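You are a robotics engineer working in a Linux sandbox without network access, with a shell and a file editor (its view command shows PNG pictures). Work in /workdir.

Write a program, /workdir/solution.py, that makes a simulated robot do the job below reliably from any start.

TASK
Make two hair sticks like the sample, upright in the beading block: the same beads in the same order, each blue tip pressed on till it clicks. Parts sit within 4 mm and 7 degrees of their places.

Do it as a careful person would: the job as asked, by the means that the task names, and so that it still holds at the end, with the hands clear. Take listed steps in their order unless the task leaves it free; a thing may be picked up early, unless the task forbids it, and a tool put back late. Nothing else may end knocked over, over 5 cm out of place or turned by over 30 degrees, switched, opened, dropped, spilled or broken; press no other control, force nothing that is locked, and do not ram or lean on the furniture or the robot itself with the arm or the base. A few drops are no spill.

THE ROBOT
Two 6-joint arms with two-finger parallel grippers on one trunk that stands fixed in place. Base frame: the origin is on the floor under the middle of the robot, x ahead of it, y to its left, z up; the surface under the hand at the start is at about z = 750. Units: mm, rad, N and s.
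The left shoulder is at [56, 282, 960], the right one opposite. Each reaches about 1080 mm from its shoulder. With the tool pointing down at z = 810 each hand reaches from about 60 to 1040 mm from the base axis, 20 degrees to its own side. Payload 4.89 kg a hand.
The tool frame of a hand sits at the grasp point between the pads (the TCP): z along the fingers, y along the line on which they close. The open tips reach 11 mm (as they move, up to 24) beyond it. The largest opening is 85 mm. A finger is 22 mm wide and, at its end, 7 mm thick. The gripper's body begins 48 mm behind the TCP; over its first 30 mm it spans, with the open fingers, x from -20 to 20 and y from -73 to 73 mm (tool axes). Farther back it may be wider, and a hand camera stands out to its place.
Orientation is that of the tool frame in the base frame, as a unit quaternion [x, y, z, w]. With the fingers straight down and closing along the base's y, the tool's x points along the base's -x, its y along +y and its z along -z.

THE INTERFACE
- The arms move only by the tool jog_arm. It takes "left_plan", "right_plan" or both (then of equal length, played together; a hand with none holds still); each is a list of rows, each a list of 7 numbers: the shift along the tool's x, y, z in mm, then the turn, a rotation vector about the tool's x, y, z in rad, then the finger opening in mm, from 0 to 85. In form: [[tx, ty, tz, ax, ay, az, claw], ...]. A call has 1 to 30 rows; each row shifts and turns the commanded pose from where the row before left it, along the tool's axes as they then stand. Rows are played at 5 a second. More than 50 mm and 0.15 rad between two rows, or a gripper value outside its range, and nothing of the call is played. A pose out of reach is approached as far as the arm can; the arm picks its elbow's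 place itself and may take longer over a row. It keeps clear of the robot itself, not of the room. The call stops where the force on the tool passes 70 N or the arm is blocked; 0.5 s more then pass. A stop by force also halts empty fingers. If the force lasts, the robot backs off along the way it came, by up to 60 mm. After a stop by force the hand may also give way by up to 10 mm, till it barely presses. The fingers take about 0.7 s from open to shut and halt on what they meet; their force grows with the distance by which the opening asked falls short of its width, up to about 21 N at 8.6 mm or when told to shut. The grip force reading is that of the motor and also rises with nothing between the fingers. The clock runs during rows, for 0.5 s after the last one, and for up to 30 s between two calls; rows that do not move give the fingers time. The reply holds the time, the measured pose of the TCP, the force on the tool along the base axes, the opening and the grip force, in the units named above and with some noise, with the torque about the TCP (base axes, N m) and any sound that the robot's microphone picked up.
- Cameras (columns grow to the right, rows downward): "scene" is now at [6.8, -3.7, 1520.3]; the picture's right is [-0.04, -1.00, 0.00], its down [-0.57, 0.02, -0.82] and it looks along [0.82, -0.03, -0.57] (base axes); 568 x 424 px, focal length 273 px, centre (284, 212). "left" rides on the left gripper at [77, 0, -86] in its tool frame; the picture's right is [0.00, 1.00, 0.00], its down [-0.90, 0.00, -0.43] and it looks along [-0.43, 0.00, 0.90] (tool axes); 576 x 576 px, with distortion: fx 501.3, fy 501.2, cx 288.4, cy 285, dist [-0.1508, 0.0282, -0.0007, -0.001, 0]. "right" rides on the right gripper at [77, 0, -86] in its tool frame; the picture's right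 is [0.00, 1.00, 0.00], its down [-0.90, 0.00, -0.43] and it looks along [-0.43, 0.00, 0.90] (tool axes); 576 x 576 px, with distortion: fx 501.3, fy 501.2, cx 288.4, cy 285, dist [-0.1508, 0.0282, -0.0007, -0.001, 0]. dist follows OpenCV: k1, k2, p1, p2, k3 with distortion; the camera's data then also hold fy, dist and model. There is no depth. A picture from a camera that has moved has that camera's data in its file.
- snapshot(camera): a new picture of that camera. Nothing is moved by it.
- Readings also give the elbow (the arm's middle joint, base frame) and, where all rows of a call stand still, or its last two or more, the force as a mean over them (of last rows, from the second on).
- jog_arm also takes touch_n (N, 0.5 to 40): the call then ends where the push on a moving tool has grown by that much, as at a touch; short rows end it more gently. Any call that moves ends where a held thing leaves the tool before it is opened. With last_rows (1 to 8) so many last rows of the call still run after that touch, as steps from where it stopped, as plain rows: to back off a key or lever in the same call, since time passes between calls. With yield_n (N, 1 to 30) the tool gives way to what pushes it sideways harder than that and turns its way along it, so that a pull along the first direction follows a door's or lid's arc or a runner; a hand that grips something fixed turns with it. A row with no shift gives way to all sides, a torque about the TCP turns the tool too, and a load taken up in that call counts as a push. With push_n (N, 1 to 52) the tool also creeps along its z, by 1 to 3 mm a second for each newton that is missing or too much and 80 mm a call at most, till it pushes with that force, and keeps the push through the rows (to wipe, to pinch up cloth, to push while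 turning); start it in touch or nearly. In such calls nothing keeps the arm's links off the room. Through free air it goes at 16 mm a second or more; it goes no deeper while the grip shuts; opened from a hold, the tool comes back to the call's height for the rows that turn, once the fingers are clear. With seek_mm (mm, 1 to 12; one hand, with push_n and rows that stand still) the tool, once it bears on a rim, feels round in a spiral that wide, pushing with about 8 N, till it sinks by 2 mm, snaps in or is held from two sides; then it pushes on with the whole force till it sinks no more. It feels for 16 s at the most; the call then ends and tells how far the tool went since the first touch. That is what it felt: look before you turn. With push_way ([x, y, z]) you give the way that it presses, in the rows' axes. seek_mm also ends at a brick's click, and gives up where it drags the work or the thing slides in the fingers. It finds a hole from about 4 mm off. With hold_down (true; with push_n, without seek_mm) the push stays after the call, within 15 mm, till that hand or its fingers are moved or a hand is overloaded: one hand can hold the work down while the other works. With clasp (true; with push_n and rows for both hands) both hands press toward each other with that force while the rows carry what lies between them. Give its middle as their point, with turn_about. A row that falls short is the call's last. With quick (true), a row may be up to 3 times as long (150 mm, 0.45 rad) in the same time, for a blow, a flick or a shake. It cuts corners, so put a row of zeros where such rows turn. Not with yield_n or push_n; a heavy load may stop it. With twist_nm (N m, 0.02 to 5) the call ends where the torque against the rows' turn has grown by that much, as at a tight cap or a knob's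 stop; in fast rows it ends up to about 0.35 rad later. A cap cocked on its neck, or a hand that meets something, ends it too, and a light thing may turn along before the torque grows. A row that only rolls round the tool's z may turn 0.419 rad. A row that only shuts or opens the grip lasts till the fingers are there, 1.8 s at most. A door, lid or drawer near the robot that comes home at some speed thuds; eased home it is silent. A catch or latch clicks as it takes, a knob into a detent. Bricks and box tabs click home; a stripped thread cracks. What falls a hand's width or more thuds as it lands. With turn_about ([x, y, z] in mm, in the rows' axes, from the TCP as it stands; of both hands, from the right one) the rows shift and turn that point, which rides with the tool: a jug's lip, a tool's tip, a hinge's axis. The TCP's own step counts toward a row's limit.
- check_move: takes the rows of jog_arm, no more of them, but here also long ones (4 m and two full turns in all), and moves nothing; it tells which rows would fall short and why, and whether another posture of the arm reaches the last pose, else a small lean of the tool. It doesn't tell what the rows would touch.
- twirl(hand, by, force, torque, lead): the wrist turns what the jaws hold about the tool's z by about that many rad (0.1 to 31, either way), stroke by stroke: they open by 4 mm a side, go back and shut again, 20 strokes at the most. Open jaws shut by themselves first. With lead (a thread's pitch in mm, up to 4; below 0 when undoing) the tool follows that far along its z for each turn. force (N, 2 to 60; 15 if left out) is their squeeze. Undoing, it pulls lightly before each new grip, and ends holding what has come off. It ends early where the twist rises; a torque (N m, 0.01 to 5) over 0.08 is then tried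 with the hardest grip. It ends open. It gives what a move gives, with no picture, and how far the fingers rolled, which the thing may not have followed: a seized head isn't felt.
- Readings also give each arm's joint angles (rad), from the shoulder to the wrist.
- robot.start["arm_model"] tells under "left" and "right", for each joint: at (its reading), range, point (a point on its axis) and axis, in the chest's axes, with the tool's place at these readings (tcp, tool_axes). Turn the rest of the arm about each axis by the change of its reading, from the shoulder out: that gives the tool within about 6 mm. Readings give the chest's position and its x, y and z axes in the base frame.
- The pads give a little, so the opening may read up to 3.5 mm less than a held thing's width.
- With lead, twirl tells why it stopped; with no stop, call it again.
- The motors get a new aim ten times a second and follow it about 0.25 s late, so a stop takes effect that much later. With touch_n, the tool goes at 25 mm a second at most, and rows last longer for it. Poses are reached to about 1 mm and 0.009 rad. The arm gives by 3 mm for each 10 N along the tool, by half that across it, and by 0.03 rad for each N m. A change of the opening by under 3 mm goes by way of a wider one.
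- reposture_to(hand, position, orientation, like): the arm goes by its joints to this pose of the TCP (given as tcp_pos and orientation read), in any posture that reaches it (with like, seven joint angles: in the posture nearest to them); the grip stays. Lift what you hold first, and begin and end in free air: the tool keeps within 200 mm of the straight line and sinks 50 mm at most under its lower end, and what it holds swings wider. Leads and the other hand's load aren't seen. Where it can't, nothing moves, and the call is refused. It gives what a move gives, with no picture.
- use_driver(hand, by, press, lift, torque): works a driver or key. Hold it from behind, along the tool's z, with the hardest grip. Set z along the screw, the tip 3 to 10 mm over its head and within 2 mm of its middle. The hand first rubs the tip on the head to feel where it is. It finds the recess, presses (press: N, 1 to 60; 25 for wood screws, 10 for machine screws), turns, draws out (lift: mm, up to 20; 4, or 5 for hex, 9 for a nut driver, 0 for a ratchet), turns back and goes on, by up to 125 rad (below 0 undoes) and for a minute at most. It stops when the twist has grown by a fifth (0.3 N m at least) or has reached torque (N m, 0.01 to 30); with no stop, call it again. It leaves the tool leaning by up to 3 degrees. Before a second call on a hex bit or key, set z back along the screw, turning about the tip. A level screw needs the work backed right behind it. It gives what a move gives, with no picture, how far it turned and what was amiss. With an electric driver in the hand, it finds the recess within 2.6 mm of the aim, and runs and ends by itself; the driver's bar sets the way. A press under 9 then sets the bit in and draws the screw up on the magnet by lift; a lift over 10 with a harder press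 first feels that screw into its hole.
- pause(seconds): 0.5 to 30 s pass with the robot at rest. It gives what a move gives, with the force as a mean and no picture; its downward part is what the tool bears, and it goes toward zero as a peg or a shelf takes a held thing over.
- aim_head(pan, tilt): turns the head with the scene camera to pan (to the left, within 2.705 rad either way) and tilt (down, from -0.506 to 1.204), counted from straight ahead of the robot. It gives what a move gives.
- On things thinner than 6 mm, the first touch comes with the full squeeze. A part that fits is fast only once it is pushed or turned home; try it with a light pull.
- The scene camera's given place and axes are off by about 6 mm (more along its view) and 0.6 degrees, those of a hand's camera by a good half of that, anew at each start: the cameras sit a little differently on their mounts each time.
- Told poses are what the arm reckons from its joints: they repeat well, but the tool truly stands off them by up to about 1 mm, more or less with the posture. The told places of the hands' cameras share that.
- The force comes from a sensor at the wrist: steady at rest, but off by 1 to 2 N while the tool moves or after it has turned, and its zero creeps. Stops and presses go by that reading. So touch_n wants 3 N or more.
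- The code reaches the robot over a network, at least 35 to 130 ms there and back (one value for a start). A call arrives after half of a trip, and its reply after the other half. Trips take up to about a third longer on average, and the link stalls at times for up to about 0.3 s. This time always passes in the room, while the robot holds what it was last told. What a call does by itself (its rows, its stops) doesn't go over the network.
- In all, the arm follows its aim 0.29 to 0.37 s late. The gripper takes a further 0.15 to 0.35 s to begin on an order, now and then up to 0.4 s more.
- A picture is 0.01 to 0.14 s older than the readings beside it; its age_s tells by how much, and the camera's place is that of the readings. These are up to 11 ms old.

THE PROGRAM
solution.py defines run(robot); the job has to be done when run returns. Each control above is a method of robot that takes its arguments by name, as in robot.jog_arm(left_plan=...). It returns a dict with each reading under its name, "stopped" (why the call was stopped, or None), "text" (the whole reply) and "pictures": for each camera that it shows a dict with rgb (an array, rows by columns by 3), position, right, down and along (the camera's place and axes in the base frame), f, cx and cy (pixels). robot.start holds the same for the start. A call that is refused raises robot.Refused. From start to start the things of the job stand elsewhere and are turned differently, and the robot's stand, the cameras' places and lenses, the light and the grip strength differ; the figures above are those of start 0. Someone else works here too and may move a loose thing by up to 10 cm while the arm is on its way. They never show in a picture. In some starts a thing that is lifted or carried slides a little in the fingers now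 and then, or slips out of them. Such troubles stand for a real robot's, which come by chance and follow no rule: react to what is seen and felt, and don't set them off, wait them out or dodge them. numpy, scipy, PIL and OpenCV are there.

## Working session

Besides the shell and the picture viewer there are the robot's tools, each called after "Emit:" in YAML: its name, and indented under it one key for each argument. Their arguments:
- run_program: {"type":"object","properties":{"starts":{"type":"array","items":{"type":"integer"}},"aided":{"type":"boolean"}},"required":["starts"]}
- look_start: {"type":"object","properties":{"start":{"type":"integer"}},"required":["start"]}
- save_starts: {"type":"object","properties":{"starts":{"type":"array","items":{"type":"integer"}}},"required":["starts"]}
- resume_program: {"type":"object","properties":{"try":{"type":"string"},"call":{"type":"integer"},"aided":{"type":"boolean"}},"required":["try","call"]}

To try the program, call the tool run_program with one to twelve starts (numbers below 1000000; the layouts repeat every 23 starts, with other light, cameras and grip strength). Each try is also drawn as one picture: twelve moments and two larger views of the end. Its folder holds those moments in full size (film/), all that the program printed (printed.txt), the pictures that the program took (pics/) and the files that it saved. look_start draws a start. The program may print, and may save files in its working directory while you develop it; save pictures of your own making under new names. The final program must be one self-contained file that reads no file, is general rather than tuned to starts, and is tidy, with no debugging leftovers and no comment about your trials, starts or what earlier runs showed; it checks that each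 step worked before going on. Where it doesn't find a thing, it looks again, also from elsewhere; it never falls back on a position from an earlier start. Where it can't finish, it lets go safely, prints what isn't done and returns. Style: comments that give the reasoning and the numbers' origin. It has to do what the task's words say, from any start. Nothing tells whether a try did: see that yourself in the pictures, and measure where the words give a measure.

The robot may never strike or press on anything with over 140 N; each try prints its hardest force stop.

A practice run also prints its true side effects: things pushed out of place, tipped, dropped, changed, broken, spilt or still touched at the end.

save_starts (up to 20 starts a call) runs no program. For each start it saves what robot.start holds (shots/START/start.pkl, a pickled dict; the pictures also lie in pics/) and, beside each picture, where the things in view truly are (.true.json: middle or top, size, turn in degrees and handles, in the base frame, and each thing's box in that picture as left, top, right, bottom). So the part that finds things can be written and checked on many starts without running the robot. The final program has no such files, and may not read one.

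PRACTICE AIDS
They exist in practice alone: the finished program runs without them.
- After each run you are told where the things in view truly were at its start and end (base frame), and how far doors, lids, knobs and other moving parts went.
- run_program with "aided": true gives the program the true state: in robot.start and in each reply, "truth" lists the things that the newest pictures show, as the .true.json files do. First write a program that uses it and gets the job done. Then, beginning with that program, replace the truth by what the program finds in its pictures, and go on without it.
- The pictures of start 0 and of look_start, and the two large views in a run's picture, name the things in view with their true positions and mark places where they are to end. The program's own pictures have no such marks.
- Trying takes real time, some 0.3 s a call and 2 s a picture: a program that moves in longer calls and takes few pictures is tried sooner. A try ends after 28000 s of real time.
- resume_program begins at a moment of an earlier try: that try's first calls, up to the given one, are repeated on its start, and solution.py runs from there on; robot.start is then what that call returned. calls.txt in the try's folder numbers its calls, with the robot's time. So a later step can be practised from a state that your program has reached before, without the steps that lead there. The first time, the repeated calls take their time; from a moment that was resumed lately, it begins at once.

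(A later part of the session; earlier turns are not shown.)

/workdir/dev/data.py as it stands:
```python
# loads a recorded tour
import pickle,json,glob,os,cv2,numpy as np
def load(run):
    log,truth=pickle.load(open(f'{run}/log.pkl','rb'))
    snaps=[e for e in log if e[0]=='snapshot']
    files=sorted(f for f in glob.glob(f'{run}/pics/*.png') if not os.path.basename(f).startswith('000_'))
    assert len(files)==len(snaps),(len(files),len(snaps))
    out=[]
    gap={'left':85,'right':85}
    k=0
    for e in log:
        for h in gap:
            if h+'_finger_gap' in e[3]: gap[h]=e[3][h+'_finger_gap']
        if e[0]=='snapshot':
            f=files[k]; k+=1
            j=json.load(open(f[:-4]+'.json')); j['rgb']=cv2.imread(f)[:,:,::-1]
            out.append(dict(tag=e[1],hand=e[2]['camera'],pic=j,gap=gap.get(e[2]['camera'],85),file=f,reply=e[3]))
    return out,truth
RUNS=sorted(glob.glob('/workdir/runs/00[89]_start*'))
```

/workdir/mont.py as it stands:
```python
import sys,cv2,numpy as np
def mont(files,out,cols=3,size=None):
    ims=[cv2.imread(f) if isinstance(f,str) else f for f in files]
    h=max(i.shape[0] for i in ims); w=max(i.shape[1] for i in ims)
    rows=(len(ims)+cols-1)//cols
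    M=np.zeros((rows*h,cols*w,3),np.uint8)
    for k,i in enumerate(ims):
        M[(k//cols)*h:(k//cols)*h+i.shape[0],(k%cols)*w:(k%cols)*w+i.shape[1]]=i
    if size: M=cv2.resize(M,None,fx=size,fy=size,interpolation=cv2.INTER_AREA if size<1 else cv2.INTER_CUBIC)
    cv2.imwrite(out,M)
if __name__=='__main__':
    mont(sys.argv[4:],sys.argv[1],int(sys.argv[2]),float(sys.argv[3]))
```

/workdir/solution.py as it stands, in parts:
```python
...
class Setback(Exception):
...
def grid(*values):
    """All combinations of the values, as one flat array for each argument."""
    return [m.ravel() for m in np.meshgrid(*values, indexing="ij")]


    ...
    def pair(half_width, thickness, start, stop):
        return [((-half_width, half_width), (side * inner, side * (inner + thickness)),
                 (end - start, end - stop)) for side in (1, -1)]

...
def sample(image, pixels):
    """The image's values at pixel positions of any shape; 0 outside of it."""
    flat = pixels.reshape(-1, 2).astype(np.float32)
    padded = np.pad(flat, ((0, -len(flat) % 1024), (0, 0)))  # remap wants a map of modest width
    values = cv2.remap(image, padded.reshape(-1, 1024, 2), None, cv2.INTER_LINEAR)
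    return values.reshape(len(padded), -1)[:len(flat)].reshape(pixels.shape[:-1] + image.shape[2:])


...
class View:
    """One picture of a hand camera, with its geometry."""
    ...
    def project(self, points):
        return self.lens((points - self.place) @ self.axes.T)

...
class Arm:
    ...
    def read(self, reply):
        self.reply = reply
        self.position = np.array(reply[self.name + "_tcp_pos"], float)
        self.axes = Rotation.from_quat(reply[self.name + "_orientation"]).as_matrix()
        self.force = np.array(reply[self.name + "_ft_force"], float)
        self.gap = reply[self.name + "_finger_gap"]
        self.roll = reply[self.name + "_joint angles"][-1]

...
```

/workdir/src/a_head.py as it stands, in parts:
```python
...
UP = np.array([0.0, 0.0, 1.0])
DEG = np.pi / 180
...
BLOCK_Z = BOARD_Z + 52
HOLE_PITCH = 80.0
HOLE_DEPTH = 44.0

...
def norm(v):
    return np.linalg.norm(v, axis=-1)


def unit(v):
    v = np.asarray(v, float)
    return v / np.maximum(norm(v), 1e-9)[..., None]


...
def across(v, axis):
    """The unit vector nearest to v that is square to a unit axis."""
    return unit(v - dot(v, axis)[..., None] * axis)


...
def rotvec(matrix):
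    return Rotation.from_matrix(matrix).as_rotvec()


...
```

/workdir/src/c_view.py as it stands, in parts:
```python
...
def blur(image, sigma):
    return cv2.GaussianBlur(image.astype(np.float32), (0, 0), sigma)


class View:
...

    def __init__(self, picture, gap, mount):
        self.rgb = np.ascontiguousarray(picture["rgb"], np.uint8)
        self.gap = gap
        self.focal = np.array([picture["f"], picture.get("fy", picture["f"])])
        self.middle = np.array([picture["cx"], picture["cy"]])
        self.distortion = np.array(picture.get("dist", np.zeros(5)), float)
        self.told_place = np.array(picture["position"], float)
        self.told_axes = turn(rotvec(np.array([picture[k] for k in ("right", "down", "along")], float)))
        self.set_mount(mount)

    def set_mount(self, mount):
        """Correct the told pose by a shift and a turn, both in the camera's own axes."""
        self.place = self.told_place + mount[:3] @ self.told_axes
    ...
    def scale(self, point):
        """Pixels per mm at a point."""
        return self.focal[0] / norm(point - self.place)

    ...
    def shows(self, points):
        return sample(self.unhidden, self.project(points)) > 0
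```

View /tmp/m.png

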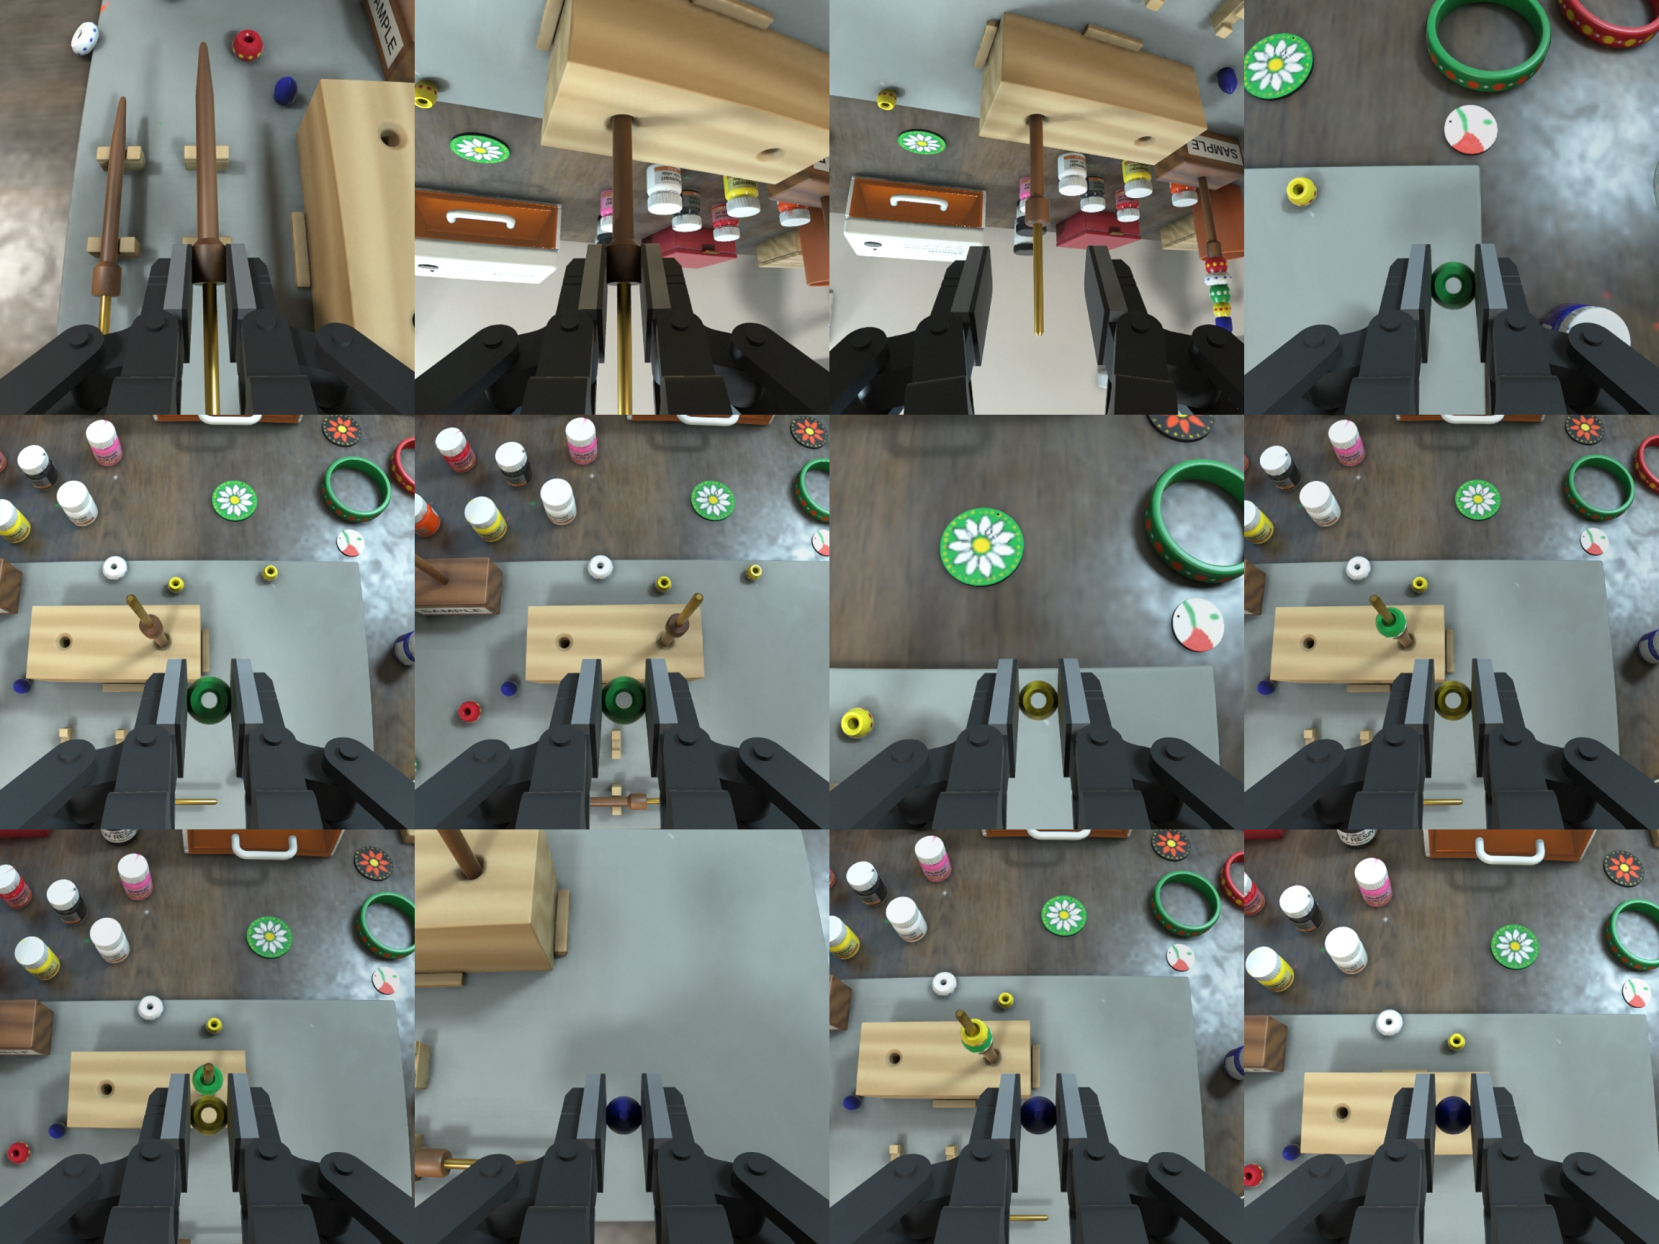

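```bash
cd /workdir && python3 - <<'EOF'
import sys; sys.path.insert(0,'/workdir/dev'); sys.path.insert(0,'/workdir')
from data import *
from mont import mont
import solution as S
ims=[]
for r in RUNS[:11:2]:
    s,t=load(r)
    B=np.array([x['centre'] for x in t if x['name']=='beading block'][0]); B[2]=810
    row=[]
    for e in s:
        if e['tag'] in('first','calib'):
            v=S.View(e['pic'],85,np.zeros(6)); u=v.project(B+[0,40,0])
            c=cv2.getRectSubPix(np.ascontiguousarray(v.rgb[:,:,::-1]),(80,80),(float(u[0]),float(u[1])))
            c=cv2.resize(c,None,fx=2,fy=2,interpolation=cv2.INTER_CUBIC)
            row.append(c)
            w=np.median(S.sample(v.rgb,v.project(B+np.stack(S.grid(np.arange(-20,21,5),np.arange(-20,21,5),[0]),-1))),0)
            b=np.median(S.sample(v.rgb,v.project(B+np.stack(S.grid(np.arange(45,80,5),np.arange(-120,-60,5),[-52]),-1))),0)
            print(r[-7:],e['hand'],e['tag'],w,b) if len(ims)<30 else 0
    ims+=row+[row[0]*0]*(10-len(row))
mont(ims,'/tmp/m.png',10)
EOF
```

```text
_start1 left first [199. 183. 142.] [163.5 180.  179. ]
_start1 left calib [194. 180. 145.] [197.  187.5 156. ]
_start1 left calib [189. 176. 141.] [150. 168. 163.]
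_start1 left calib [210. 194. 151.] [193.  205.  185.5]
_start1 left calib [174. 158. 122.] [153. 170. 171.]
_start1 right first [133. 131. 127.] [173. 191. 189.]
_start1 right calib [201. 181. 139.] [153. 168. 166.]
_start1 right calib [186. 167. 127.] [158. 173. 170.]
_start1 right calib [212. 192. 147.] [173. 189. 185.]
_start1 right calib [190. 172. 130.] [154.5 169.  168. ]
_start7 left first [163. 146. 111.] [135.  147.5 136. ]
_start7 left calib [175. 160. 125.] [186.  174.  144.5]
_start7 left calib [183. 168. 132.] [169. 165. 148.]
_start7 left calib [179. 162. 123.] [155.  157.5 134.5]
_start7 left calib [165. 148. 111.] [120. 133. 131.]
_start7 right first [37. 36. 33.] [139.  159.5 149. ]
_start7 right calib [179. 161. 123.] [133.5 147.  138. ]
_start7 right calib [197. 176. 134.] [167. 177. 153.]
start12 left first [174. 158. 123.] [133. 144. 141.]
start12 left calib [172. 157. 126.] [177. 165. 138.]
start12 left calib [152. 139. 111.] [110.  123.  119.5]
start12 left calib [176. 158. 124.] [145. 153. 150.]
start12 left calib [153. 136. 106.] [122. 132. 134.]
start12 right first [41. 38. 36.] [136. 143. 143.]
start12 right calib [156. 136. 105.] [110. 116. 115.]
start12 right calib [140. 123.  94.] [107. 113. 111.]
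start12 right calib [148. 130.  99.] [122.5 121.   99. ]
start12 right calib [149. 130. 100.] [112.  120.  118.5]
```

View /tmp/m.png

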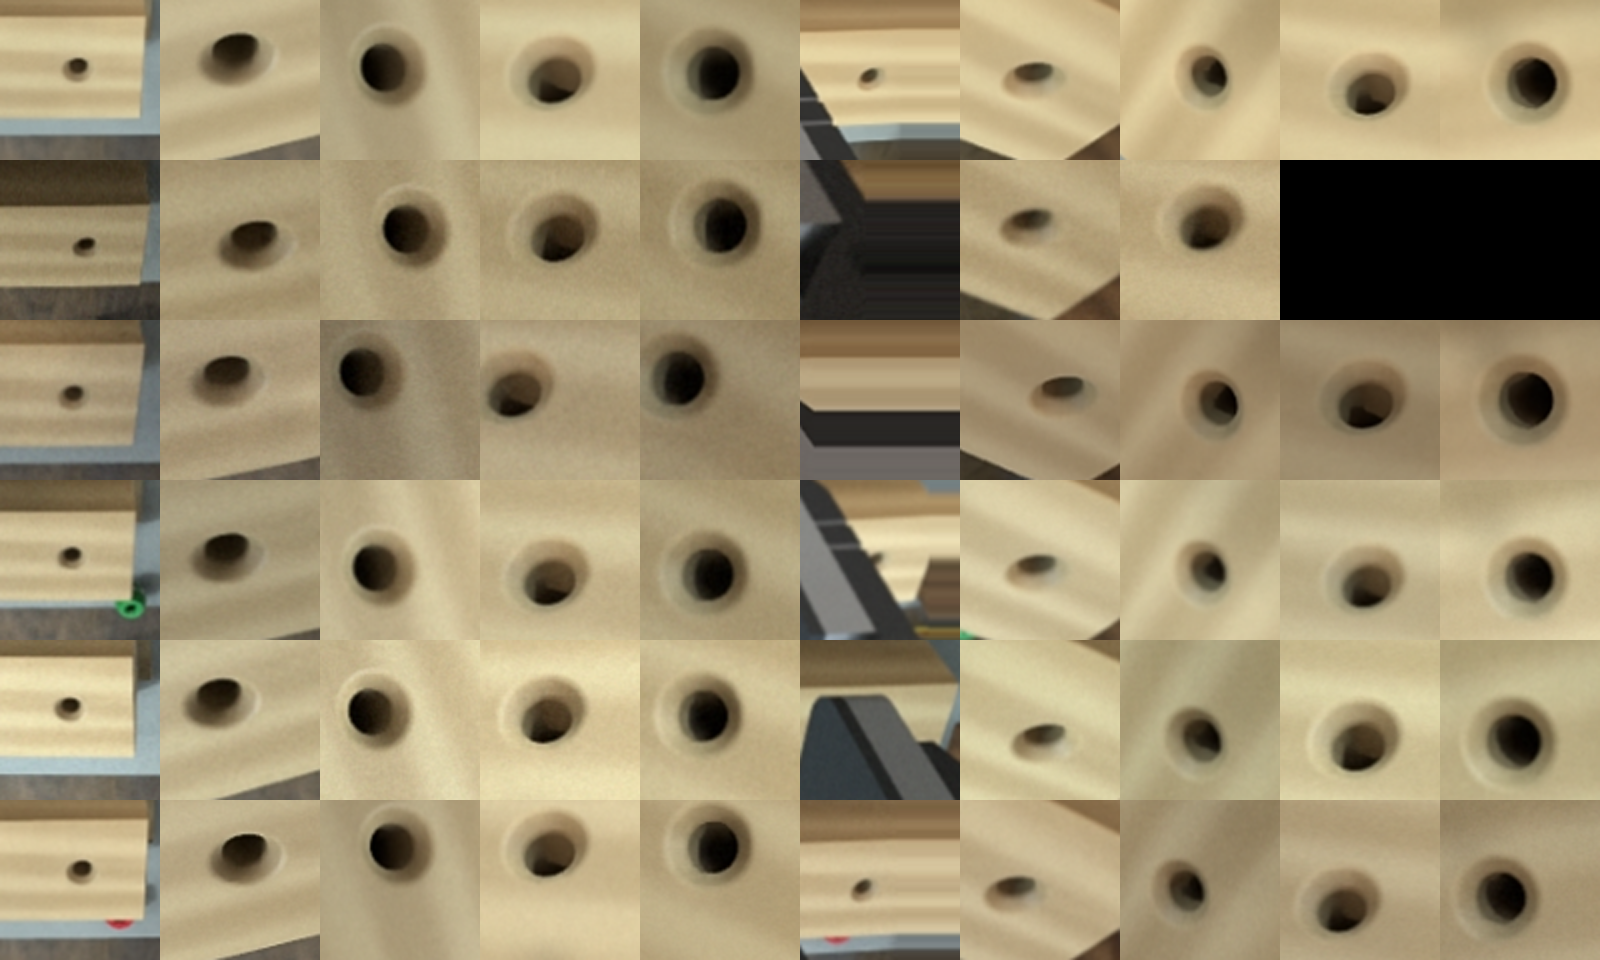

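```bash
cd /workdir && python3 - <<'EOF'
import re
p='src/c_view.py'; s=open(p).read()
s=s.replace('''        self.set_mount(mount)

    def set_mount''','''        self.set_mount(mount)
        self.blurred = {}

    def set_mount''')
s=s.replace('''        return sample(self.unhidden, self.project(points)) > 0

''','''        return sample(self.unhidden, self.project(points)) > 0

    def colours(self, points, sigma=0.6):
        """The colours at points, from the picture blurred by about `sigma` pixels."""
        return sample(self.soft(sigma), self.project(points))

    def soft(self, sigma):
        level = max(round(2 * np.log2(sigma)), -1)
        if level not in self.blurred:
            self.blurred[level] = blur(self.rgb, 2 ** (level / 2))
        return self.blurred[level]

    def flanks(self, curves, width):
        """The colours just left and right of each piece of some curves, `width` pixels off."""
        pixels = self.project(curves)
        middle = (pixels[..., 1:, :] + pixels[..., :-1, :]) / 2
        aside = unit(np.diff(pixels, axis=-2))[..., ::-1] * (width, -width)
        image = self.soft(0.6 * width)
        return sample(image, middle + aside), sample(image, middle - aside), sample(self.unhidden, middle)


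def edge_strength(left, right):
    """Grows slowly with the contrast, so that faint and strong edges both have a say."""
    return np.log1p((norm(left - right) / 12) ** 2) / 2  # the grain is a few grey levels


def circle(centres, axes, radius, pieces=24):
    """Closed circles round unit axes, as curves."""
    first = across(np.array([0.8, 0.59, 0.11]), axes)  # any direction will do that is not the axis
    angle = np.linspace(0, 2 * np.pi, pieces + 1)[:, None]
    return centres[..., None, :] + radius * (np.cos(angle) * first[..., None, :]
                                             + np.sin(angle) * np.cross(axes, first)[..., None, :])


def climb(score, start, spread, rounds=8, tries=160):
    """Maximise a score of stacked vectors by drawing round the best ones so far."""
    dice = np.random.default_rng(0)
    middle, scatter = np.asarray(start, float), np.diag(np.square(spread, dtype=float))
    for _ in range(rounds):
        trials = dice.multivariate_normal(middle, scatter, tries)
        steps = trials[np.argsort(-score(trials))[:tries // 10]] - middle
        middle = middle + steps.mean(0)
        scatter = 0.2 * scatter + 0.8 * steps.T @ steps / len(steps)
    return middle, float(score(middle[None])[0])

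''')
open(p,'w').write(s)
EOF
cat > src/d_block.py <<'EOF'
# ---------------------------------------------------------------------------
# The block, and the cameras' calibration on it
# ---------------------------------------------------------------------------
def is_light_wood(rgb):
    red, green, blue = np.moveaxis(rgb, -1, 0)
    return (red > 80) & (abs(green - 0.88 * red) < 0.13 * red) & (abs(blue - 0.75 * green) < 0.16 * green)


def spot_holes(view):
    """Roughly where a picture shows two dark spots in light wood, a hole's pitch apart; or None."""
    x, y = np.meshgrid(np.arange(350.0, 1150), np.arange(-550.0, 550), indexing="ij")
    points = np.stack([x, y, np.full_like(x, BLOCK_Z)], -1)
    top = view.colours(points)
    grey, wood = top.mean(-1), (is_light_wood(top) & view.shows(points)).astype(np.float32)
    radius = np.hypot(*np.mgrid[-18:19, -18:19])
    ring = ((radius > 10) & (radius <= 18)).astype(np.float32)
    ring /= ring.sum()
    darkness = 1 - blur(grey, 2) / (cv2.filter2D(grey, -1, ring) + 1)
    peaks = (darkness == cv2.dilate(darkness, np.ones((15, 15)))) & (cv2.filter2D(wood, -1, ring) > 0.8)
    pairs = []
    for a, b in itertools.combinations(np.argwhere(peaks & (darkness > 0.25)), 2):
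        between = np.linspace(a, b, 12)[2:-2].astype(int)
        if abs(norm(a - b) - HOLE_PITCH) < 7 and wood[tuple(between.T)].all():
            pairs.append((darkness[tuple(a)] + darkness[tuple(b)], points[tuple(a)], points[tuple(b)]))
    return np.array(max(pairs, key=lambda pair: pair[0])[1:]) if pairs else None


def fit_hole(view, near):
    """The centre of a hole's mouth, from both rims of its countersink, and how clear they are."""
    centre = np.array(near, float)
    for width, spread in ((1.2, 2.0), (0.4, 0.5)):
        def score(centres):
            total = 0
            for radius, depth in HOLE_RIMS:
                inside, outside, shown = view.flanks(circle(centres - depth * UP, UP, radius, 40),
                                                     max(width * view.scale(centre), 1))
                total += (edge_strength(inside, outside) * shown).mean(-1)
            return total / 2
        centre, clarity = climb(score, centre, [spread, spread, 0], 5)
    return centre, clarity


def calibrate(sightings):
    """Solve for a camera's seat on the hand and the holes' true places together.

    `sightings` holds (view, the two holes as that view has them). A wrong seat makes
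    the holes seem to wander as the hand turns.
    """
    pixels = [view.project(holes) for view, holes in sightings]

    def holes_of(guess):
        return np.c_[guess[6:10].reshape(2, 2), [guess[10]] * 2]

    def misfit(guess):
        # Each term is divided by its expected error; the seat's are the robot's specification.
        terms = [guess[:3] / 3.0, guess[3:6] / (0.35 * DEG), [(guess[10] - BLOCK_Z) / 0.7]]
        for (view, holes), seen in zip(sightings, pixels):
            view.set_mount(guess[:6])
            terms.append((view.project(holes_of(guess)) - seen).ravel() / view.scale(holes[0]) / 0.3)
        return np.concatenate(terms)

    first = np.mean([holes for _, holes in sightings], 0)[:, :2].ravel()
    solved = least_squares(misfit, np.r_[np.zeros(6), first, BLOCK_Z], loss="soft_l1", x_scale="jac")
    return solved.x[:6], holes_of(solved.x), 0.3 * np.median(abs(solved.fun[7:]))


EOF
sed -i 's/^HOLE_DEPTH = 44.0/HOLE_DEPTH = 44.0\nHOLE_RIMS = [(7.5, 0.0), (4.5, 3.0)]  # radius and depth of the countersink'"'"'s two edges/' src/a_head.py
cat > build.sh <<'EOF'
#!/bin/bash
# lib.py = the program proper; solution.py gets the dev files given as arguments appended
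cd /workdir && cat src/*.py > dev/lib.py && if [ "$1" != lib ]; then cat src/*.py "$@" > solution.py; fi
EOF
chmod +x build.sh; ./build.sh lib
cat > dev/t_cal.py <<'EOF'
import sys,time,pickle; sys.path.insert(0,'/workdir/dev'); sys.path.insert(0,'/workdir')
from data import *
import lib as S
np.set_printoptions(precision=2,suppress=True,linewidth=150)
out={}; rims=[]
for r in RUNS:
    s,t=load(r)
    B=np.array([x['centre'] for x in t if x['name']=='beading block'][0]); B[2]=810
    for h in('left','right'):
        sg=[]; cl=[]; t0=time.time()
        for e in s:
            if e['tag'] in('first','calib') and e['hand']==h:
                v=S.View(e['pic'],85,np.zeros(6)); H=S.spot_holes(v)
                if H is None: cl.append(0); continue
                H=H[np.argsort(H[:,1])]; f=[S.fit_hole(v,x) for x in H]
                sg.append((v,np.array([x[0] for x in f]))); cl.append(min(x[1] for x in f))
                if e['tag']=='calib' and len(rims)<30:
                    def sc(P):
                        c=np.c_[P[:,:2],np.full(len(P),810.)]
                        return sum(S.edge_strength(*v.flanks(S.circle(cc,S.UP,rr[:,None,None],40),1)[:2]).mean(-1) for cc,rr in((c,P[:,2]),(c-P[:,4:5]*S.UP,P[:,3])))
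                    rims.append(S.climb(sc,[*f[0][0][:2],7.5,4.5,3],[.3,.3,.3,.3,1],10)[0][2:])
        m,H,res=S.calibrate(sg); out[r,h]=m
        print(r[-7:],h[0],np.array(cl),m[:3],m[3:]/S.DEG,(H-B-[[0,-40,0],[0,40,0]]).ravel()[:5],round(res,2),round(time.time()-t0,1))
print(np.median(rims,0),np.std(rims,0))
pickle.dump(out,open('/workdir/dev/mounts.pkl','wb'))
EOF
python3 dev/t_cal.py
```

```text
_start1 l [1.95 1.62 1.41 1.46 1.32] [0.63 1.65 4.31] [-0.34 -0.02 -0.04] [-1.41 -0.94  0.19 -1.7  -0.57] 0.04 2.2
_start1 r [0.   1.55 1.37 1.36 1.41] [ 0.25 -0.6  -0.71] [ 0.06 -0.03 -0.06] [-0.16  0.76  0.32 -0.11 -1.42] 0.05 1.9
start10 l [2.03 1.64 1.43 1.44 1.44] [ 1.8  -1.46 -0.87] [-0.2   0.18 -0.01] [-0.6  -0.85 -0.18 -1.41 -0.86] 0.05 2.0
numpy/_core/fromnumeric.py:3860: RuntimeWarning: Mean of empty slice.
  return _methods._mean(a, axis=axis, dtype=dtype,
numpy/_core/_methods.py:144: RuntimeWarning: invalid value encountered in scalar divide
  ret = ret.dtype.type(ret / rcount)
Traceback (most recent call last):
  File "/workdir/dev/t_cal.py", line 22, in <module>
    m,H,res=S.calibrate(sg); out[r,h]=m
            ~~~~~~~~~~~^^^^
  File "/workdir/dev/lib.py", line 330, in calibrate
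    first = np.mean([holes for _, holes in sightings], 0)[:, :2].ravel()
            ~~~~~~~~~~~~~~~~~~~~~~~~~~~~~~~~~~~~~~~~~~~~~^^^^^^^
IndexError: invalid index to scalar variable.
```

```bash
cd /workdir && python3 - <<'EOF'
import sys; sys.path.insert(0,'/workdir/dev'); sys.path.insert(0,'/workdir')
from data import *
import lib as S
np.set_printoptions(precision=2,suppress=True,linewidth=150)
for r in RUNS:
    s,t=load(r)
    B=np.array([x['centre'] for x in t if x['name']=='beading block'][0]); B[2]=810
    for h in('left','right'):
        W=[];Bo=[]
        for e in s:
            if e['tag'] in('calib',) and e['hand']==h:
                v=S.View(e['pic'],85,np.zeros(6))
                w=np.median(v.colours(B+np.stack(S.grid(np.arange(-20,21,5),np.arange(-20,21,5),[0]),-1)),0); W.append(w/w[1])
            if e['tag'] in('first','near','far') and e['hand']==h:
                v=S.View(e['pic'],85,np.zeros(6)); p=B+np.stack(S.grid(np.arange(-150,-40,5),np.arange(-220,220,5),[-52]),-1); p=p[v.shows(p)]
                if len(p)>100: b=np.median(v.colours(p),0); Bo.append(b/b[1])
        print(r[-7:],h[0],np.min(W,0)[::2],np.max(W,0)[::2],np.min(Bo,0)[::2],np.max(Bo,0)[::2])
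EOF
```

```text
_start1 l [1.07 0.76] [1.1  0.81] [0.92 0.98] [0.92 0.99]
_start1 r [1.1  0.76] [1.11 0.77] [0.92 0.98] [0.93 0.99]
start10 l [1.04 0.79] [1.06 0.82] [0.88 1.  ] [0.89 1.01]
start10 r [0.98 0.8 ] [0.99 0.82] [0.82 1.04] [0.83 1.05]
_start7 l [1.09 0.75] [1.11 0.78] [0.93 0.97] [0.94 0.98]
_start7 r [1.11 0.76] [1.12 0.77] [0.93 0.97] [0.94 0.98]
start11 l [1.07 0.8 ] [1.1  0.84] [0.92 1.02] [0.92 1.03]
start11 r [1.07 0.79] [1.09 0.81] [0.9  1.03] [0.91 1.04]
start12 l [1.09 0.78] [1.13 0.81] [0.93 0.99] [0.94 1.  ]
start12 r [1.14 0.76] [1.15 0.77] [0.94 0.98] [0.96 0.99]
start13 l [1.02 0.79] [1.06 0.84] [0.88 1.01] [0.89 1.02]
start13 r [1.01 0.78] [1.03 0.8 ] [0.85 1.01] [0.87 1.03]
start14 l [1.07 0.77] [1.1  0.82] [0.91 0.99] [0.92 1.  ]
start14 r [1.07 0.78] [1.08 0.8 ] [0.9  1.01] [0.92 1.02]
start18 l [1.05 0.79] [1.09 0.81] [0.91 1.  ] [0.92 1.01]
start18 r [1.08 0.74] [1.08 0.76] [0.9  0.98] [0.91 0.98]
start19 l [1.06 0.78] [1.09 0.82] [0.91 0.99] [0.92 1.  ]
start19 r [1.06 0.77] [1.07 0.78] [0.88 1.  ] [0.89 1.01]
start21 l [1.07 0.77] [1.09 0.8 ] [0.91 1.  ] [0.91 1.01]
start21 r [1.1  0.76] [1.11 0.77] [0.91 0.99] [0.93 0.99]
_start9 l [1.08 0.77] [1.11 0.81] [0.92 0.99] [0.93 1.  ]
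_start9 r [1.1  0.78] [1.11 0.79] [0.92 1.02] [0.93 1.02]
```

```bash
cd /workdir && python3 - <<'EOF'
p='src/d_block.py'; s=open(p).read()
s=s.replace('''    red, green, blue = np.moveaxis(rgb, -1, 0)
    return (red > 80) & (abs(green - 0.88 * red) < 0.13 * red) & (abs(blue - 0.75 * green) < 0.16 * green)
''','''    """Generous, since a camera's colour cast is worth some 10 % in each channel."""
    green = rgb[..., 1:2]
    return (abs(rgb - green * LIGHT_WOOD) < 0.19 * green * LIGHT_WOOD).all(-1) & (rgb[..., 1] > 70)
''')
s=s.replace('''def is_light_wood''','''LIGHT_WOOD = np.array([1.08, 1.0, 0.79])  # the block's red : green : blue


def is_light_wood''')
open(p,'w').write(s)
p='src/c_view.py'; s=open(p).read()
s=s.replace('''    def __init__(self, picture, gap, mount):
        self.rgb = np.ascontiguousarray(picture["rgb"], np.uint8)''','''    def __init__(self, picture, gap, mount, balance=1.0):
        self.rgb = (picture["rgb"] * balance).astype(np.float32)''')
open(p,'w').write(s)
p='dev/t_cal.py'; s=open(p).read()
s=s.replace("out[r,h]=m","w=np.mean([np.median(v.colours(np.linspace(*H,12)[2:-2],2),0) for v,_ in sg],0); out[r,h]=(m,S.LIGHT_WOOD*w[1]/w,H)")
open(p,'w').write(s)
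EOF
./build.sh lib; python3 dev/t_cal.py
```

```text
_start1 l [1.95 1.62 1.41 1.46 1.32] [0.63 1.65 4.31] [-0.34 -0.02 -0.04] [-1.41 -0.94  0.19 -1.7  -0.57] 0.04 2.4
_start1 r [0.   1.55 1.37 1.36 1.41] [ 0.25 -0.6  -0.71] [ 0.06 -0.03 -0.06] [-0.16  0.76  0.32 -0.11 -1.42] 0.05 2.1
start10 l [2.03 1.64 1.43 1.44 1.44] [ 1.8  -1.46 -0.87] [-0.2   0.18 -0.01] [-0.6  -0.85 -0.18 -1.41 -0.86] 0.05 2.2
start10 r [0.51 1.43 1.31 1.31 1.38] [-15.33   0.43 138.19] [-0.78 15.34 -0.13] [  0.65  36.34  -3.42   0.65 -24.97] 0.34 2.4
_start7 l [1.86 1.59 1.4  1.3  1.3 ] [-0.38 -0.41  6.29] [-0.03 -0.12  0.12] [2.28 0.15 0.15 2.23 0.74] 0.08 2.3
_start7 r [0.   1.32 1.28] [0.32 2.31 0.07] [-0.1   0.02  0.01] [ 0.86 -0.68 -0.02  1.36 -0.52] 0.01 1.3
start11 l [2.18 1.61 1.52 1.64 1.44] [3.45 3.44 0.16] [-0.28  0.32  0.05] [-0.21 -2.22 -0.09 -0.17 -2.42] 0.06 2.3
start11 r [0.   1.54 1.44 1.42 1.55] [-0.12 -2.84  1.11] [0.17 0.01 0.04] [-0.77 -1.57 -0.06 -0.45  1.16] 0.05 1.8
start12 l [1.77 1.52 1.21 1.3  1.19] [5.04 2.22 6.4 ] [-0.04  0.04  0.03] [ 0.26  1.55 -0.71  0.32  1.8 ] 0.07 1.8
start12 r [0.   1.37 1.25 1.1  1.19] [-3.15  0.43  1.67] [-0.11 -0.06  0.09] [-0.99 -2.11 -0.6  -0.31  2.53] 0.08 1.6
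start13 l [0.   1.86 1.67 1.61 1.51] [ 1.37 -1.91 -0.16] [0.06 0.1  0.06] [0.49 0.62 0.71 0.08 1.46] 0.04 1.6
start13 r [1.82 1.51 1.28 1.35 1.4 ] [-0.59  1.46 -0.25] [-0.17 -0.24  0.18] [ 0.9  -0.37  0.12  0.54 -0.4 ] 0.04 1.7
start14 l [2.04 1.54 1.47 1.41 1.34] [ 1.08 -1.18  0.22] [-0.07  0.32 -0.13] [-1.37  0.17 -0.24 -1.61 -0.01] 0.04 1.8
start14 r [0.   1.48 1.28 1.24 1.37] [-0.29 -2.1  -0.49] [ 0.31  0.11 -0.05] [ 0.07  1.61  0.48 -0.4  -0.71] 0.08 1.6
start18 l [2.12 1.75 1.42 1.52 1.41] [-2.61  5.63  9.84] [-0.08 -0.21  0.15] [ 1.42 -2.11  0.33  1.39 -1.89] 0.07 1.9
start18 r [0.   1.6  1.46 1.54 1.5 ] [2.61 2.56 0.59] [ 0.08  0.01 -0.03] [-0.45 -1.54 -0.02  0.01  0.88] 0.06 1.9
start19 l [2.16 1.65 1.52 1.51 1.48] [ 2.29  1.73 -1.94] [-0.22  0.34 -0.09] [-1.24  0.59  0.5  -1.57  0.11] 0.05 2.0
start19 r [0.   1.6  1.3  1.49 1.41] [-0.99 -4.31  2.26] [0.03 0.09 0.09] [ 0.51 -2.19  0.09  1.21  1.29] 0.1 2.2
start21 l [1.55 1.44 1.26 1.24 1.12] [ 0.32 -2.58  1.63] [ 0.1   0.01 -0.08] [-1.57 -0.12 -0.12 -1.46  0.01] 0.08 2.0
start21 r [0.   1.39 1.18 1.19 1.33] [ 3.18 -0.27 -0.14] [-0.04  0.21 -0.02] [0.07 0.3  0.66 0.13 0.32] 0.05 2.0
_start9 l [2.08 1.64 1.45 1.51 1.44] [ 0.72  4.52 -0.36] [-0.02  0.03 -0.02] [1.34 1.87 0.71 0.93 1.66] 0.08 2.2
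_start9 r [0.   1.48 1.21 1.25 1.29] [ 4.42 -3.53  0.42] [0.08 0.06 0.  ] [ 0.32  0.27 -0.29  0.37 -0.67] 0.07 2.2
[7.06 4.62 3.74] [0.29 0.15 0.76]
```

```bash
cd /workdir && python3 - <<'EOF'
p='src/d_block.py'; s=open(p).read()
s=s.replace('''[(guess[10] - BLOCK_Z) / 0.7]]''','''[(guess[10] - BLOCK_Z) / 0.7],
                 [(norm(guess[6:8] - guess[8:10]) - HOLE_PITCH) / 0.05]]''').replace("/ view.scale(holes[0]) / 0.3)","/ view.scale(holes[0]) / 0.2)").replace("0.3 * np.median(abs(solved.fun[7:]))","0.2 * np.median(abs(solved.fun[8:]))")
open(p,'w').write(s)
p='src/a_head.py'; s=open(p).read()
s=s.replace("[(7.5, 0.0), (4.5, 3.0)]","[(7.0, 0.0), (4.6, 4.0)]")
open(p,'w').write(s)
p='dev/t_cal.py'; s=open(p).read()
s=s.replace("                sg.append((v,","                if min(x[1] for x in f)<0.8: continue\n                sg.append((v,")
open(p,'w').write(s)
EOF
./build.sh lib; python3 dev/t_cal.py
```

```text
_start1 l [2.01 1.55 1.43 1.52 1.24] [0.53 1.69 5.07] [-0.38 -0.02 -0.07] [-1.6  -0.74  1.12 -1.84 -0.74] 0.04 2.5
_start1 r [0.   1.25 1.45 1.43 1.52] [-0.02 -0.39 -6.22] [0.06 0.08 0.01] [-0.45 -0.39  1.29 -0.25 -0.39] 0.03 2.4
start10 l [2.08 1.57 1.49 1.55 1.4 ] [ 1.33 -1.26 -1.58] [-0.19  0.28  0.1 ] [-0.87 -0.83  0.66 -1.4  -0.83] 0.03 2.4
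start10 r [1.17 1.37 1.44 1.32] [4.23 0.34 4.29] [-0.05  0.   -0.06] [ 0.42 -0.73  0.74  0.47 -0.72] 0.03 2.1
_start7 l [1.87 1.42 1.46 1.42 1.18] [-0.41 -0.55  7.67] [-0.12 -0.13  0.07] [2.23 0.36 0.94 2.17 0.37] 0.04 3.0
_start7 r [0.   1.18 1.4 ] [0.26 2.36 1.12] [-0.09  0.02 -0.  ] [ 1.3  -0.53  0.05  1.81 -0.53] 0.0 1.7
start11 l [2.23 1.6  1.57 1.71 1.42] [ 3.41  3.66 -0.38] [-0.24  0.33  0.02] [-0.25 -2.3   0.59 -0.23 -2.31] 0.05 2.1
start11 r [0.   1.21 1.46 1.5  1.42] [-0.18 -1.9   6.88] [ 0.39  0.06 -0.03] [-0.9  -0.24  0.8  -0.73 -0.24] 0.06 1.9
start12 l [1.8  1.42 1.2  1.35 1.11] [4.92 2.18 7.07] [-0.08  0.05 -0.05] [0.24 1.66 0.02 0.23 1.66] 0.05 2.4
start12 r [0.   1.07 1.15 1.19 1.1 ] [-3.13  0.98 11.71] [ 0.06 -0.   -0.04] [-0.92  0.27  0.25 -0.46  0.27] 0.09 2.3
start13 l [0.   1.75 1.68 1.73 1.5 ] [ 1.42 -1.58  1.17] [0.08 0.05 0.17] [ 0.04  1.1   1.77 -0.06  1.1 ] 0.07 1.9
start13 r [1.84 1.26 1.32 1.49 1.43] [-0.78  1.89 -0.6 ] [-0.1  -0.16  0.34] [ 0.54 -0.4   0.95  0.53 -0.4 ] 0.07 2.2
start14 l [2.08 1.44 1.53 1.49 1.33] [ 1.02 -0.98 -0.36] [-0.03  0.32 -0.16] [-1.4   0.09  0.46 -1.63  0.09] 0.03 2.2
start14 r [0.   1.27 1.35 1.32 1.43] [-0.6  -1.68 -6.52] [ 0.4   0.21 -0.01] [-0.18  0.39  1.36 -0.51  0.39] 0.05 2.1
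start18 l [2.2  1.66 1.48 1.63 1.24] [-2.98  5.48 10.44] [-0.14 -0.13  0.28] [ 1.23 -1.98  1.04  1.48 -1.99] 0.04 2.2
start18 r [0.   1.24 1.44 1.62 1.39] [2.56 3.34 5.57] [ 0.29  0.04 -0.07] [-0.63 -0.43  0.87 -0.28 -0.42] 0.06 2.2
start19 l [2.26 1.6  1.6  1.67 1.44] [ 1.95  2.32 -3.69] [-0.11  0.4  -0.13] [-1.52  0.41  1.44 -1.82  0.41] 0.06 2.3
start19 r [0.   1.29 1.32 1.59 1.24] [-1.29 -4.02  9.9 ] [0.02 0.21 0.02] [ 0.52 -0.39  0.88  1.04 -0.39] 0.08 2.0
start21 l [1.61 1.35 1.29 1.3  1.11] [ 0.39 -2.44  1.95] [ 0.1  -0.03 -0.17] [-1.57 -0.08  0.58 -1.59 -0.08] 0.04 2.2
start21 r [0.   1.18 1.19 1.27 1.34] [ 2.68 -0.02 -0.52] [-0.03  0.38 -0.06] [-0.11  0.32  1.69 -0.2   0.32] 0.07 2.1
_start9 l [2.15 1.57 1.47 1.62 1.44] [ 0.43  4.89 -1.34] [ 0.03  0.07 -0.02] [1.13 1.84 1.7  0.73 1.84] 0.05 2.0
_start9 r [0.   1.23 1.23 1.3  1.29] [ 4.28 -3.54 -2.07] [0.06 0.12 0.01] [ 0.28 -0.17  0.38  0.4  -0.17] 0.06 2.0
[7.04 4.62 3.88] [0.3  0.15 0.85]
```

```bash
cd /workdir && sed -i 's/(4.6, 4.0)\]/(4.6, 3.0)]/' src/a_head.py && ./build.sh lib && python3 dev/t_cal.py | cut -c1-10,36-140; python3 - <<'EOF'
import sys; sys.path.insert(0,'/workdir/dev'); sys.path.insert(0,'/workdir')
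from data import *
import lib as S
np.set_printoptions(precision=2,suppress=True,linewidth=150)
r='/workdir/runs/009_start11'
s,t=load(r); log,_=pickle.load(open(r+'/log.pkl','rb')); k=0
for e in log:
    if e[0]=='jog_arm': d=e[3]
    elif e[0]=='snapshot':
        x=s[k]; k+=1; h=x['hand']; R=S.Rotation.from_quat(d[h+'_orientation']).as_matrix()
        if x['tag'] in('first','calib'): print(h,R.T@(np.array(x['pic']['position'])-d[h+'_tcp_pos']), R.T@x['pic']['along'],x['pic']['along'],d[h+'_orientation'])
print(x['reply'].keys())
EOF
```

```text
_start1 l ] [0.61 1.76 4.99] [-0.36 -0.03 -0.11] [-1.55 -0.75  0.55 -1.96 -0.75] 0.05 2.5
_start1 r ] [ 0.21 -0.5  -6.16] [ 0.07  0.   -0.01] [-0.29 -0.42  0.45 -0.14 -0.42] 0.03 2.1
start10 l ] [ 1.34 -1.25 -1.58] [-0.18  0.28  0.08] [-0.86 -0.79  0.12 -1.49 -0.79] 0.04 2.3
start10 r 17 0.5  4.19] [0.   0.01 0.01] [ 0.29 -0.72  0.2   0.49 -0.72] 0.04 2.2
_start7 l ] [-0.48 -0.55  7.62] [-0.11 -0.11  0.07] [2.23 0.37 0.37 2.16 0.37] 0.05 2.3
_start7 r 51 0.39] [-0.07  0.   -0.02] [ 0.9  -0.71 -0.    1.38 -0.71] 0.01 1.3
start11 l ] [ 3.38  3.6  -0.41] [-0.24  0.33  0.03] [-0.22 -2.28  0.01 -0.24 -2.29] 0.06 2.1
start11 r ] [-0.19 -1.84  6.79] [0.4  0.06 0.02] [-0.97 -0.23  0.19 -0.69 -0.23] 0.06 1.6
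start12 l ] [4.85 2.26 6.87] [-0.06  0.07 -0.04] [ 0.2   1.69 -0.48  0.1   1.69] 0.05 1.6
start12 r ] [-3.18  0.96 11.26] [ 0.01  0.02 -0.  ] [-1.11  0.2  -0.2  -0.63  0.2 ] 0.05 1.6
start13 l ] [ 1.39 -1.43  1.37] [0.15 0.07 0.12] [ 0.14  1.13  1.1  -0.13  1.13] 0.05 1.6
start13 r ] [-0.68  1.93 -0.74] [-0.09 -0.18  0.3 ] [ 0.55 -0.42  0.37  0.45 -0.42] 0.05 1.7
start14 l ] [ 1.09 -0.98 -0.35] [-0.02  0.31 -0.2 ] [-1.37  0.11 -0.14 -1.7   0.1 ] 0.04 1.8
start14 r ] [-0.46 -1.93 -6.58] [ 0.35  0.16 -0.02] [-0.04  0.37  0.58 -0.41  0.37] 0.04 1.7
start18 l ] [-3.06  5.6  10.12] [-0.11 -0.11  0.3 ] [ 1.13 -2.    0.55  1.44 -2.  ] 0.06 2.3
start18 r ] [2.63 3.45 5.4 ] [ 0.33  0.03 -0.06] [-0.68 -0.45  0.35 -0.32 -0.45] 0.08 2.2
start19 l ] [ 1.91  2.27 -3.65] [-0.11  0.41 -0.12] [-1.47  0.43  0.8  -1.8   0.42] 0.06 1.7
start19 r ] [-1.33 -3.75  9.63] [0.11 0.23 0.06] [ 0.37 -0.42  0.32  1.01 -0.42] 0.09 1.8
start21 l ] [ 0.37 -2.46  1.86] [ 0.11 -0.02 -0.18] [-1.57 -0.05  0.03 -1.61 -0.05] 0.06 1.7
start21 r ] [ 2.88 -0.09 -0.46] [-0.04  0.32 -0.05] [-0.13  0.3   1.03 -0.14  0.3 ] 0.07 1.8
_start9 l ] [ 0.51  4.97 -1.34] [ 0.05  0.05 -0.07] [1.11 1.86 1.15 0.59 1.85] 0.06 1.8
_start9 r ] [ 4.51 -3.59 -2.11] [0.08 0.04 0.02] [ 0.32 -0.22 -0.36  0.49 -0.22] 0.06 1.7
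[7.06 4.62
left [ 76.68  -1.59 -86.34] [-0.43  0.    0.9 ] [0.4277, -0.0022, -0.9039] [-0.001, 1.0, -0.002, -0.001]
left [ 76.    -1.33 -86.07] [-0.43  0.    0.9 ] [0.7031, -0.3215, -0.6342] [0.207, 0.954, -0.048, 0.213]
left [ 75.63   0.83 -86.51] [-0.43 -0.    0.9 ] [0.344, -0.257, -0.9031] [0.787, 0.553, 0.259, 0.087]
left [ 76.91   1.68 -85.93] [-0.43 -0.    0.9 ] [0.4895, 0.0046, -0.872] [0.888, 0.007, 0.46, -0.001]
left [ 76.37   1.36 -86.23] [-0.43 -0.    0.9 ] [-0.0067, -0.0011, -1.0] [0.96, 0.175, 0.214, -0.039]
right [ 77.27  -0.1  -86.75] [-0.43  0.    0.9 ] [0.4287, 0.0013, -0.9034] [0.0, 1.0, 0.0, -0.001]
right [ 76.82   0.01 -86.82] [-0.43  0.    0.9 ] [0.6643, 0.3861, -0.64] [-0.254, 0.943, 0.055, 0.207]
right [ 76.8    0.22 -86.86] [-0.43 -0.    0.9 ] [0.314, 0.2922, -0.9033] [0.814, -0.513, 0.253, -0.098]
right [ 77.15   0.32 -86.59] [-0.43 -0.    0.9 ] [0.4879, 0.0445, -0.8718] [0.887, 0.037, 0.461, -0.02]
right [ 77.02  -0.05 -86.58] [-0.43  0.    0.9 ] [-0.0073, 0.0041, -1.0] [0.968, -0.126, 0.216, 0.027]
dict_keys(['stopped', 'text', 'taken', 'truth'])
```

```bash
cd /workdir && python3 - <<'EOF'
import sys; sys.path.insert(0,'/workdir/dev'); sys.path.insert(0,'/workdir')
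from data import *
import lib as S
np.set_printoptions(precision=2,suppress=True,linewidth=150)
for r in RUNS[2:8]:
  s,t=load(r); log,_=pickle.load(open(r+'/log.pkl','rb')); k=0; E={'left':[],'right':[]}
  for e in log:
    if e[0]=='jog_arm': d=e[3]
    elif e[0]=='snapshot':
        x=s[k]; k+=1; h=x['hand']; R=S.Rotation.from_quat(d[h+'_orientation']).as_matrix()
        v=S.View(x['pic'],85,np.zeros(6)); R2=v.told_axes.T@S.CAMERA_AXES
        E[h].append(np.r_[np.array(x['pic']['position'])-d[h+'_tcp_pos']-R2@S.CAMERA_PLACE, S.rotvec(R.T@R2)*1000])
  for h in E: print(r[-7:],h,len(E[h]),np.mean(E[h],0),np.std(E[h],0))
print(np.array(E['left'])[:22])
EOF
```

```text
_start7 left 30 [ 1.63  0.58  0.22 -0.71  1.87  0.11] [0.15 0.18 0.23 1.11 1.29 0.55]
_start7 right 15 [ 0.43 -0.31  0.72 -0.05  2.29  0.42] [0.21 0.16 0.17 0.92 1.34 0.66]
start11 left 21 [ 0.01 -1.35  0.22  0.83  1.22  0.59] [0.17 0.12 0.16 1.1  0.65 0.66]
start11 right 11 [-0.52  0.06  0.65 -0.04 -0.12  1.08] [0.15 0.14 0.12 0.95 0.67 0.41]
start12 left 30 [-0.27  1.57  0.27  0.91  0.9  -0.06] [0.17 0.17 0.17 1.05 1.01 0.62]
start12 right 14 [ 0.24  0.28  0.68  0.28  0.96 -0.47] [0.2  0.17 0.13 0.86 0.69 0.76]
start13 left 15 [-0.43  1.15  0.18  0.14  0.7  -0.7 ] [0.16 0.17 0.16 0.8  0.6  0.71]
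start13 right 26 [ 0.08  0.29  0.56  0.47  1.24 -0.52] [0.16 0.21 0.16 1.   0.69 0.69]
start14 left 33 [-0.94  0.99  0.21  1.51  0.4  -0.75] [0.16 0.15 0.16 1.4  0.99 0.9 ]
start14 right 14 [-0.09  0.48  0.6   0.99 -0.81 -0.48] [0.16 0.15 0.14 1.1  1.04 0.69]
start18 left 27 [ 1.5  -1.33  0.17 -0.11  1.68  1.23] [0.46 0.26 0.25 0.92 0.93 0.62]
start18 right 26 [-0.3  -0.3   0.73  0.24  1.57  1.58] [0.16 0.16 0.2  1.01 1.03 0.65]
[[ 0.17 -1.61 -0.14 -0.55 -0.77  1.99]
 [ 0.33 -1.46 -0.28  0.93 -0.72  1.6 ]
 [ 1.2  -0.84  0.3  -1.56  1.16  0.82]
 [ 1.97 -1.73  0.64  0.5   2.28  1.6 ]
 [ 1.74 -1.29  0.28  0.71  1.82  1.13]
 [ 1.7  -1.01  0.21 -0.18  2.61  0.9 ]
 [ 1.21 -1.1  -0.09 -0.16  0.96  1.85]
 [ 1.63 -1.13  0.41 -1.34  1.98  1.11]
 [ 1.37 -1.25  0.28 -0.51  2.96  2.15]
 [ 1.57 -1.21  0.31  0.27  1.66  1.05]
 [ 1.45 -1.17  0.24 -1.3   2.31  0.89]
 [ 1.76 -1.09  0.31  1.21  2.5   0.33]
 [ 1.59 -1.54  0.01  1.72  2.64  0.5 ]
 [ 1.78 -1.58  0.41  0.43  2.48  0.09]
 [ 1.83 -1.07  0.23 -0.35  1.78 -0.4 ]
 [ 1.8  -1.43 -0.08  0.87  2.62  1.25]
 [ 1.93 -1.47  0.13 -0.63  1.89  1.4 ]
 [ 1.63 -1.1   0.31 -0.89  1.72  1.58]
 [ 1.62 -1.29  0.12 -1.73  1.43  1.52]
 [ 1.47 -1.29  0.25 -0.59  0.41  2.07]
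 [ 1.65 -1.19  0.03 -0.65  1.06  1.81]
 [ 1.43 -1.16  0.02 -1.44  1.57  1.49]]
```

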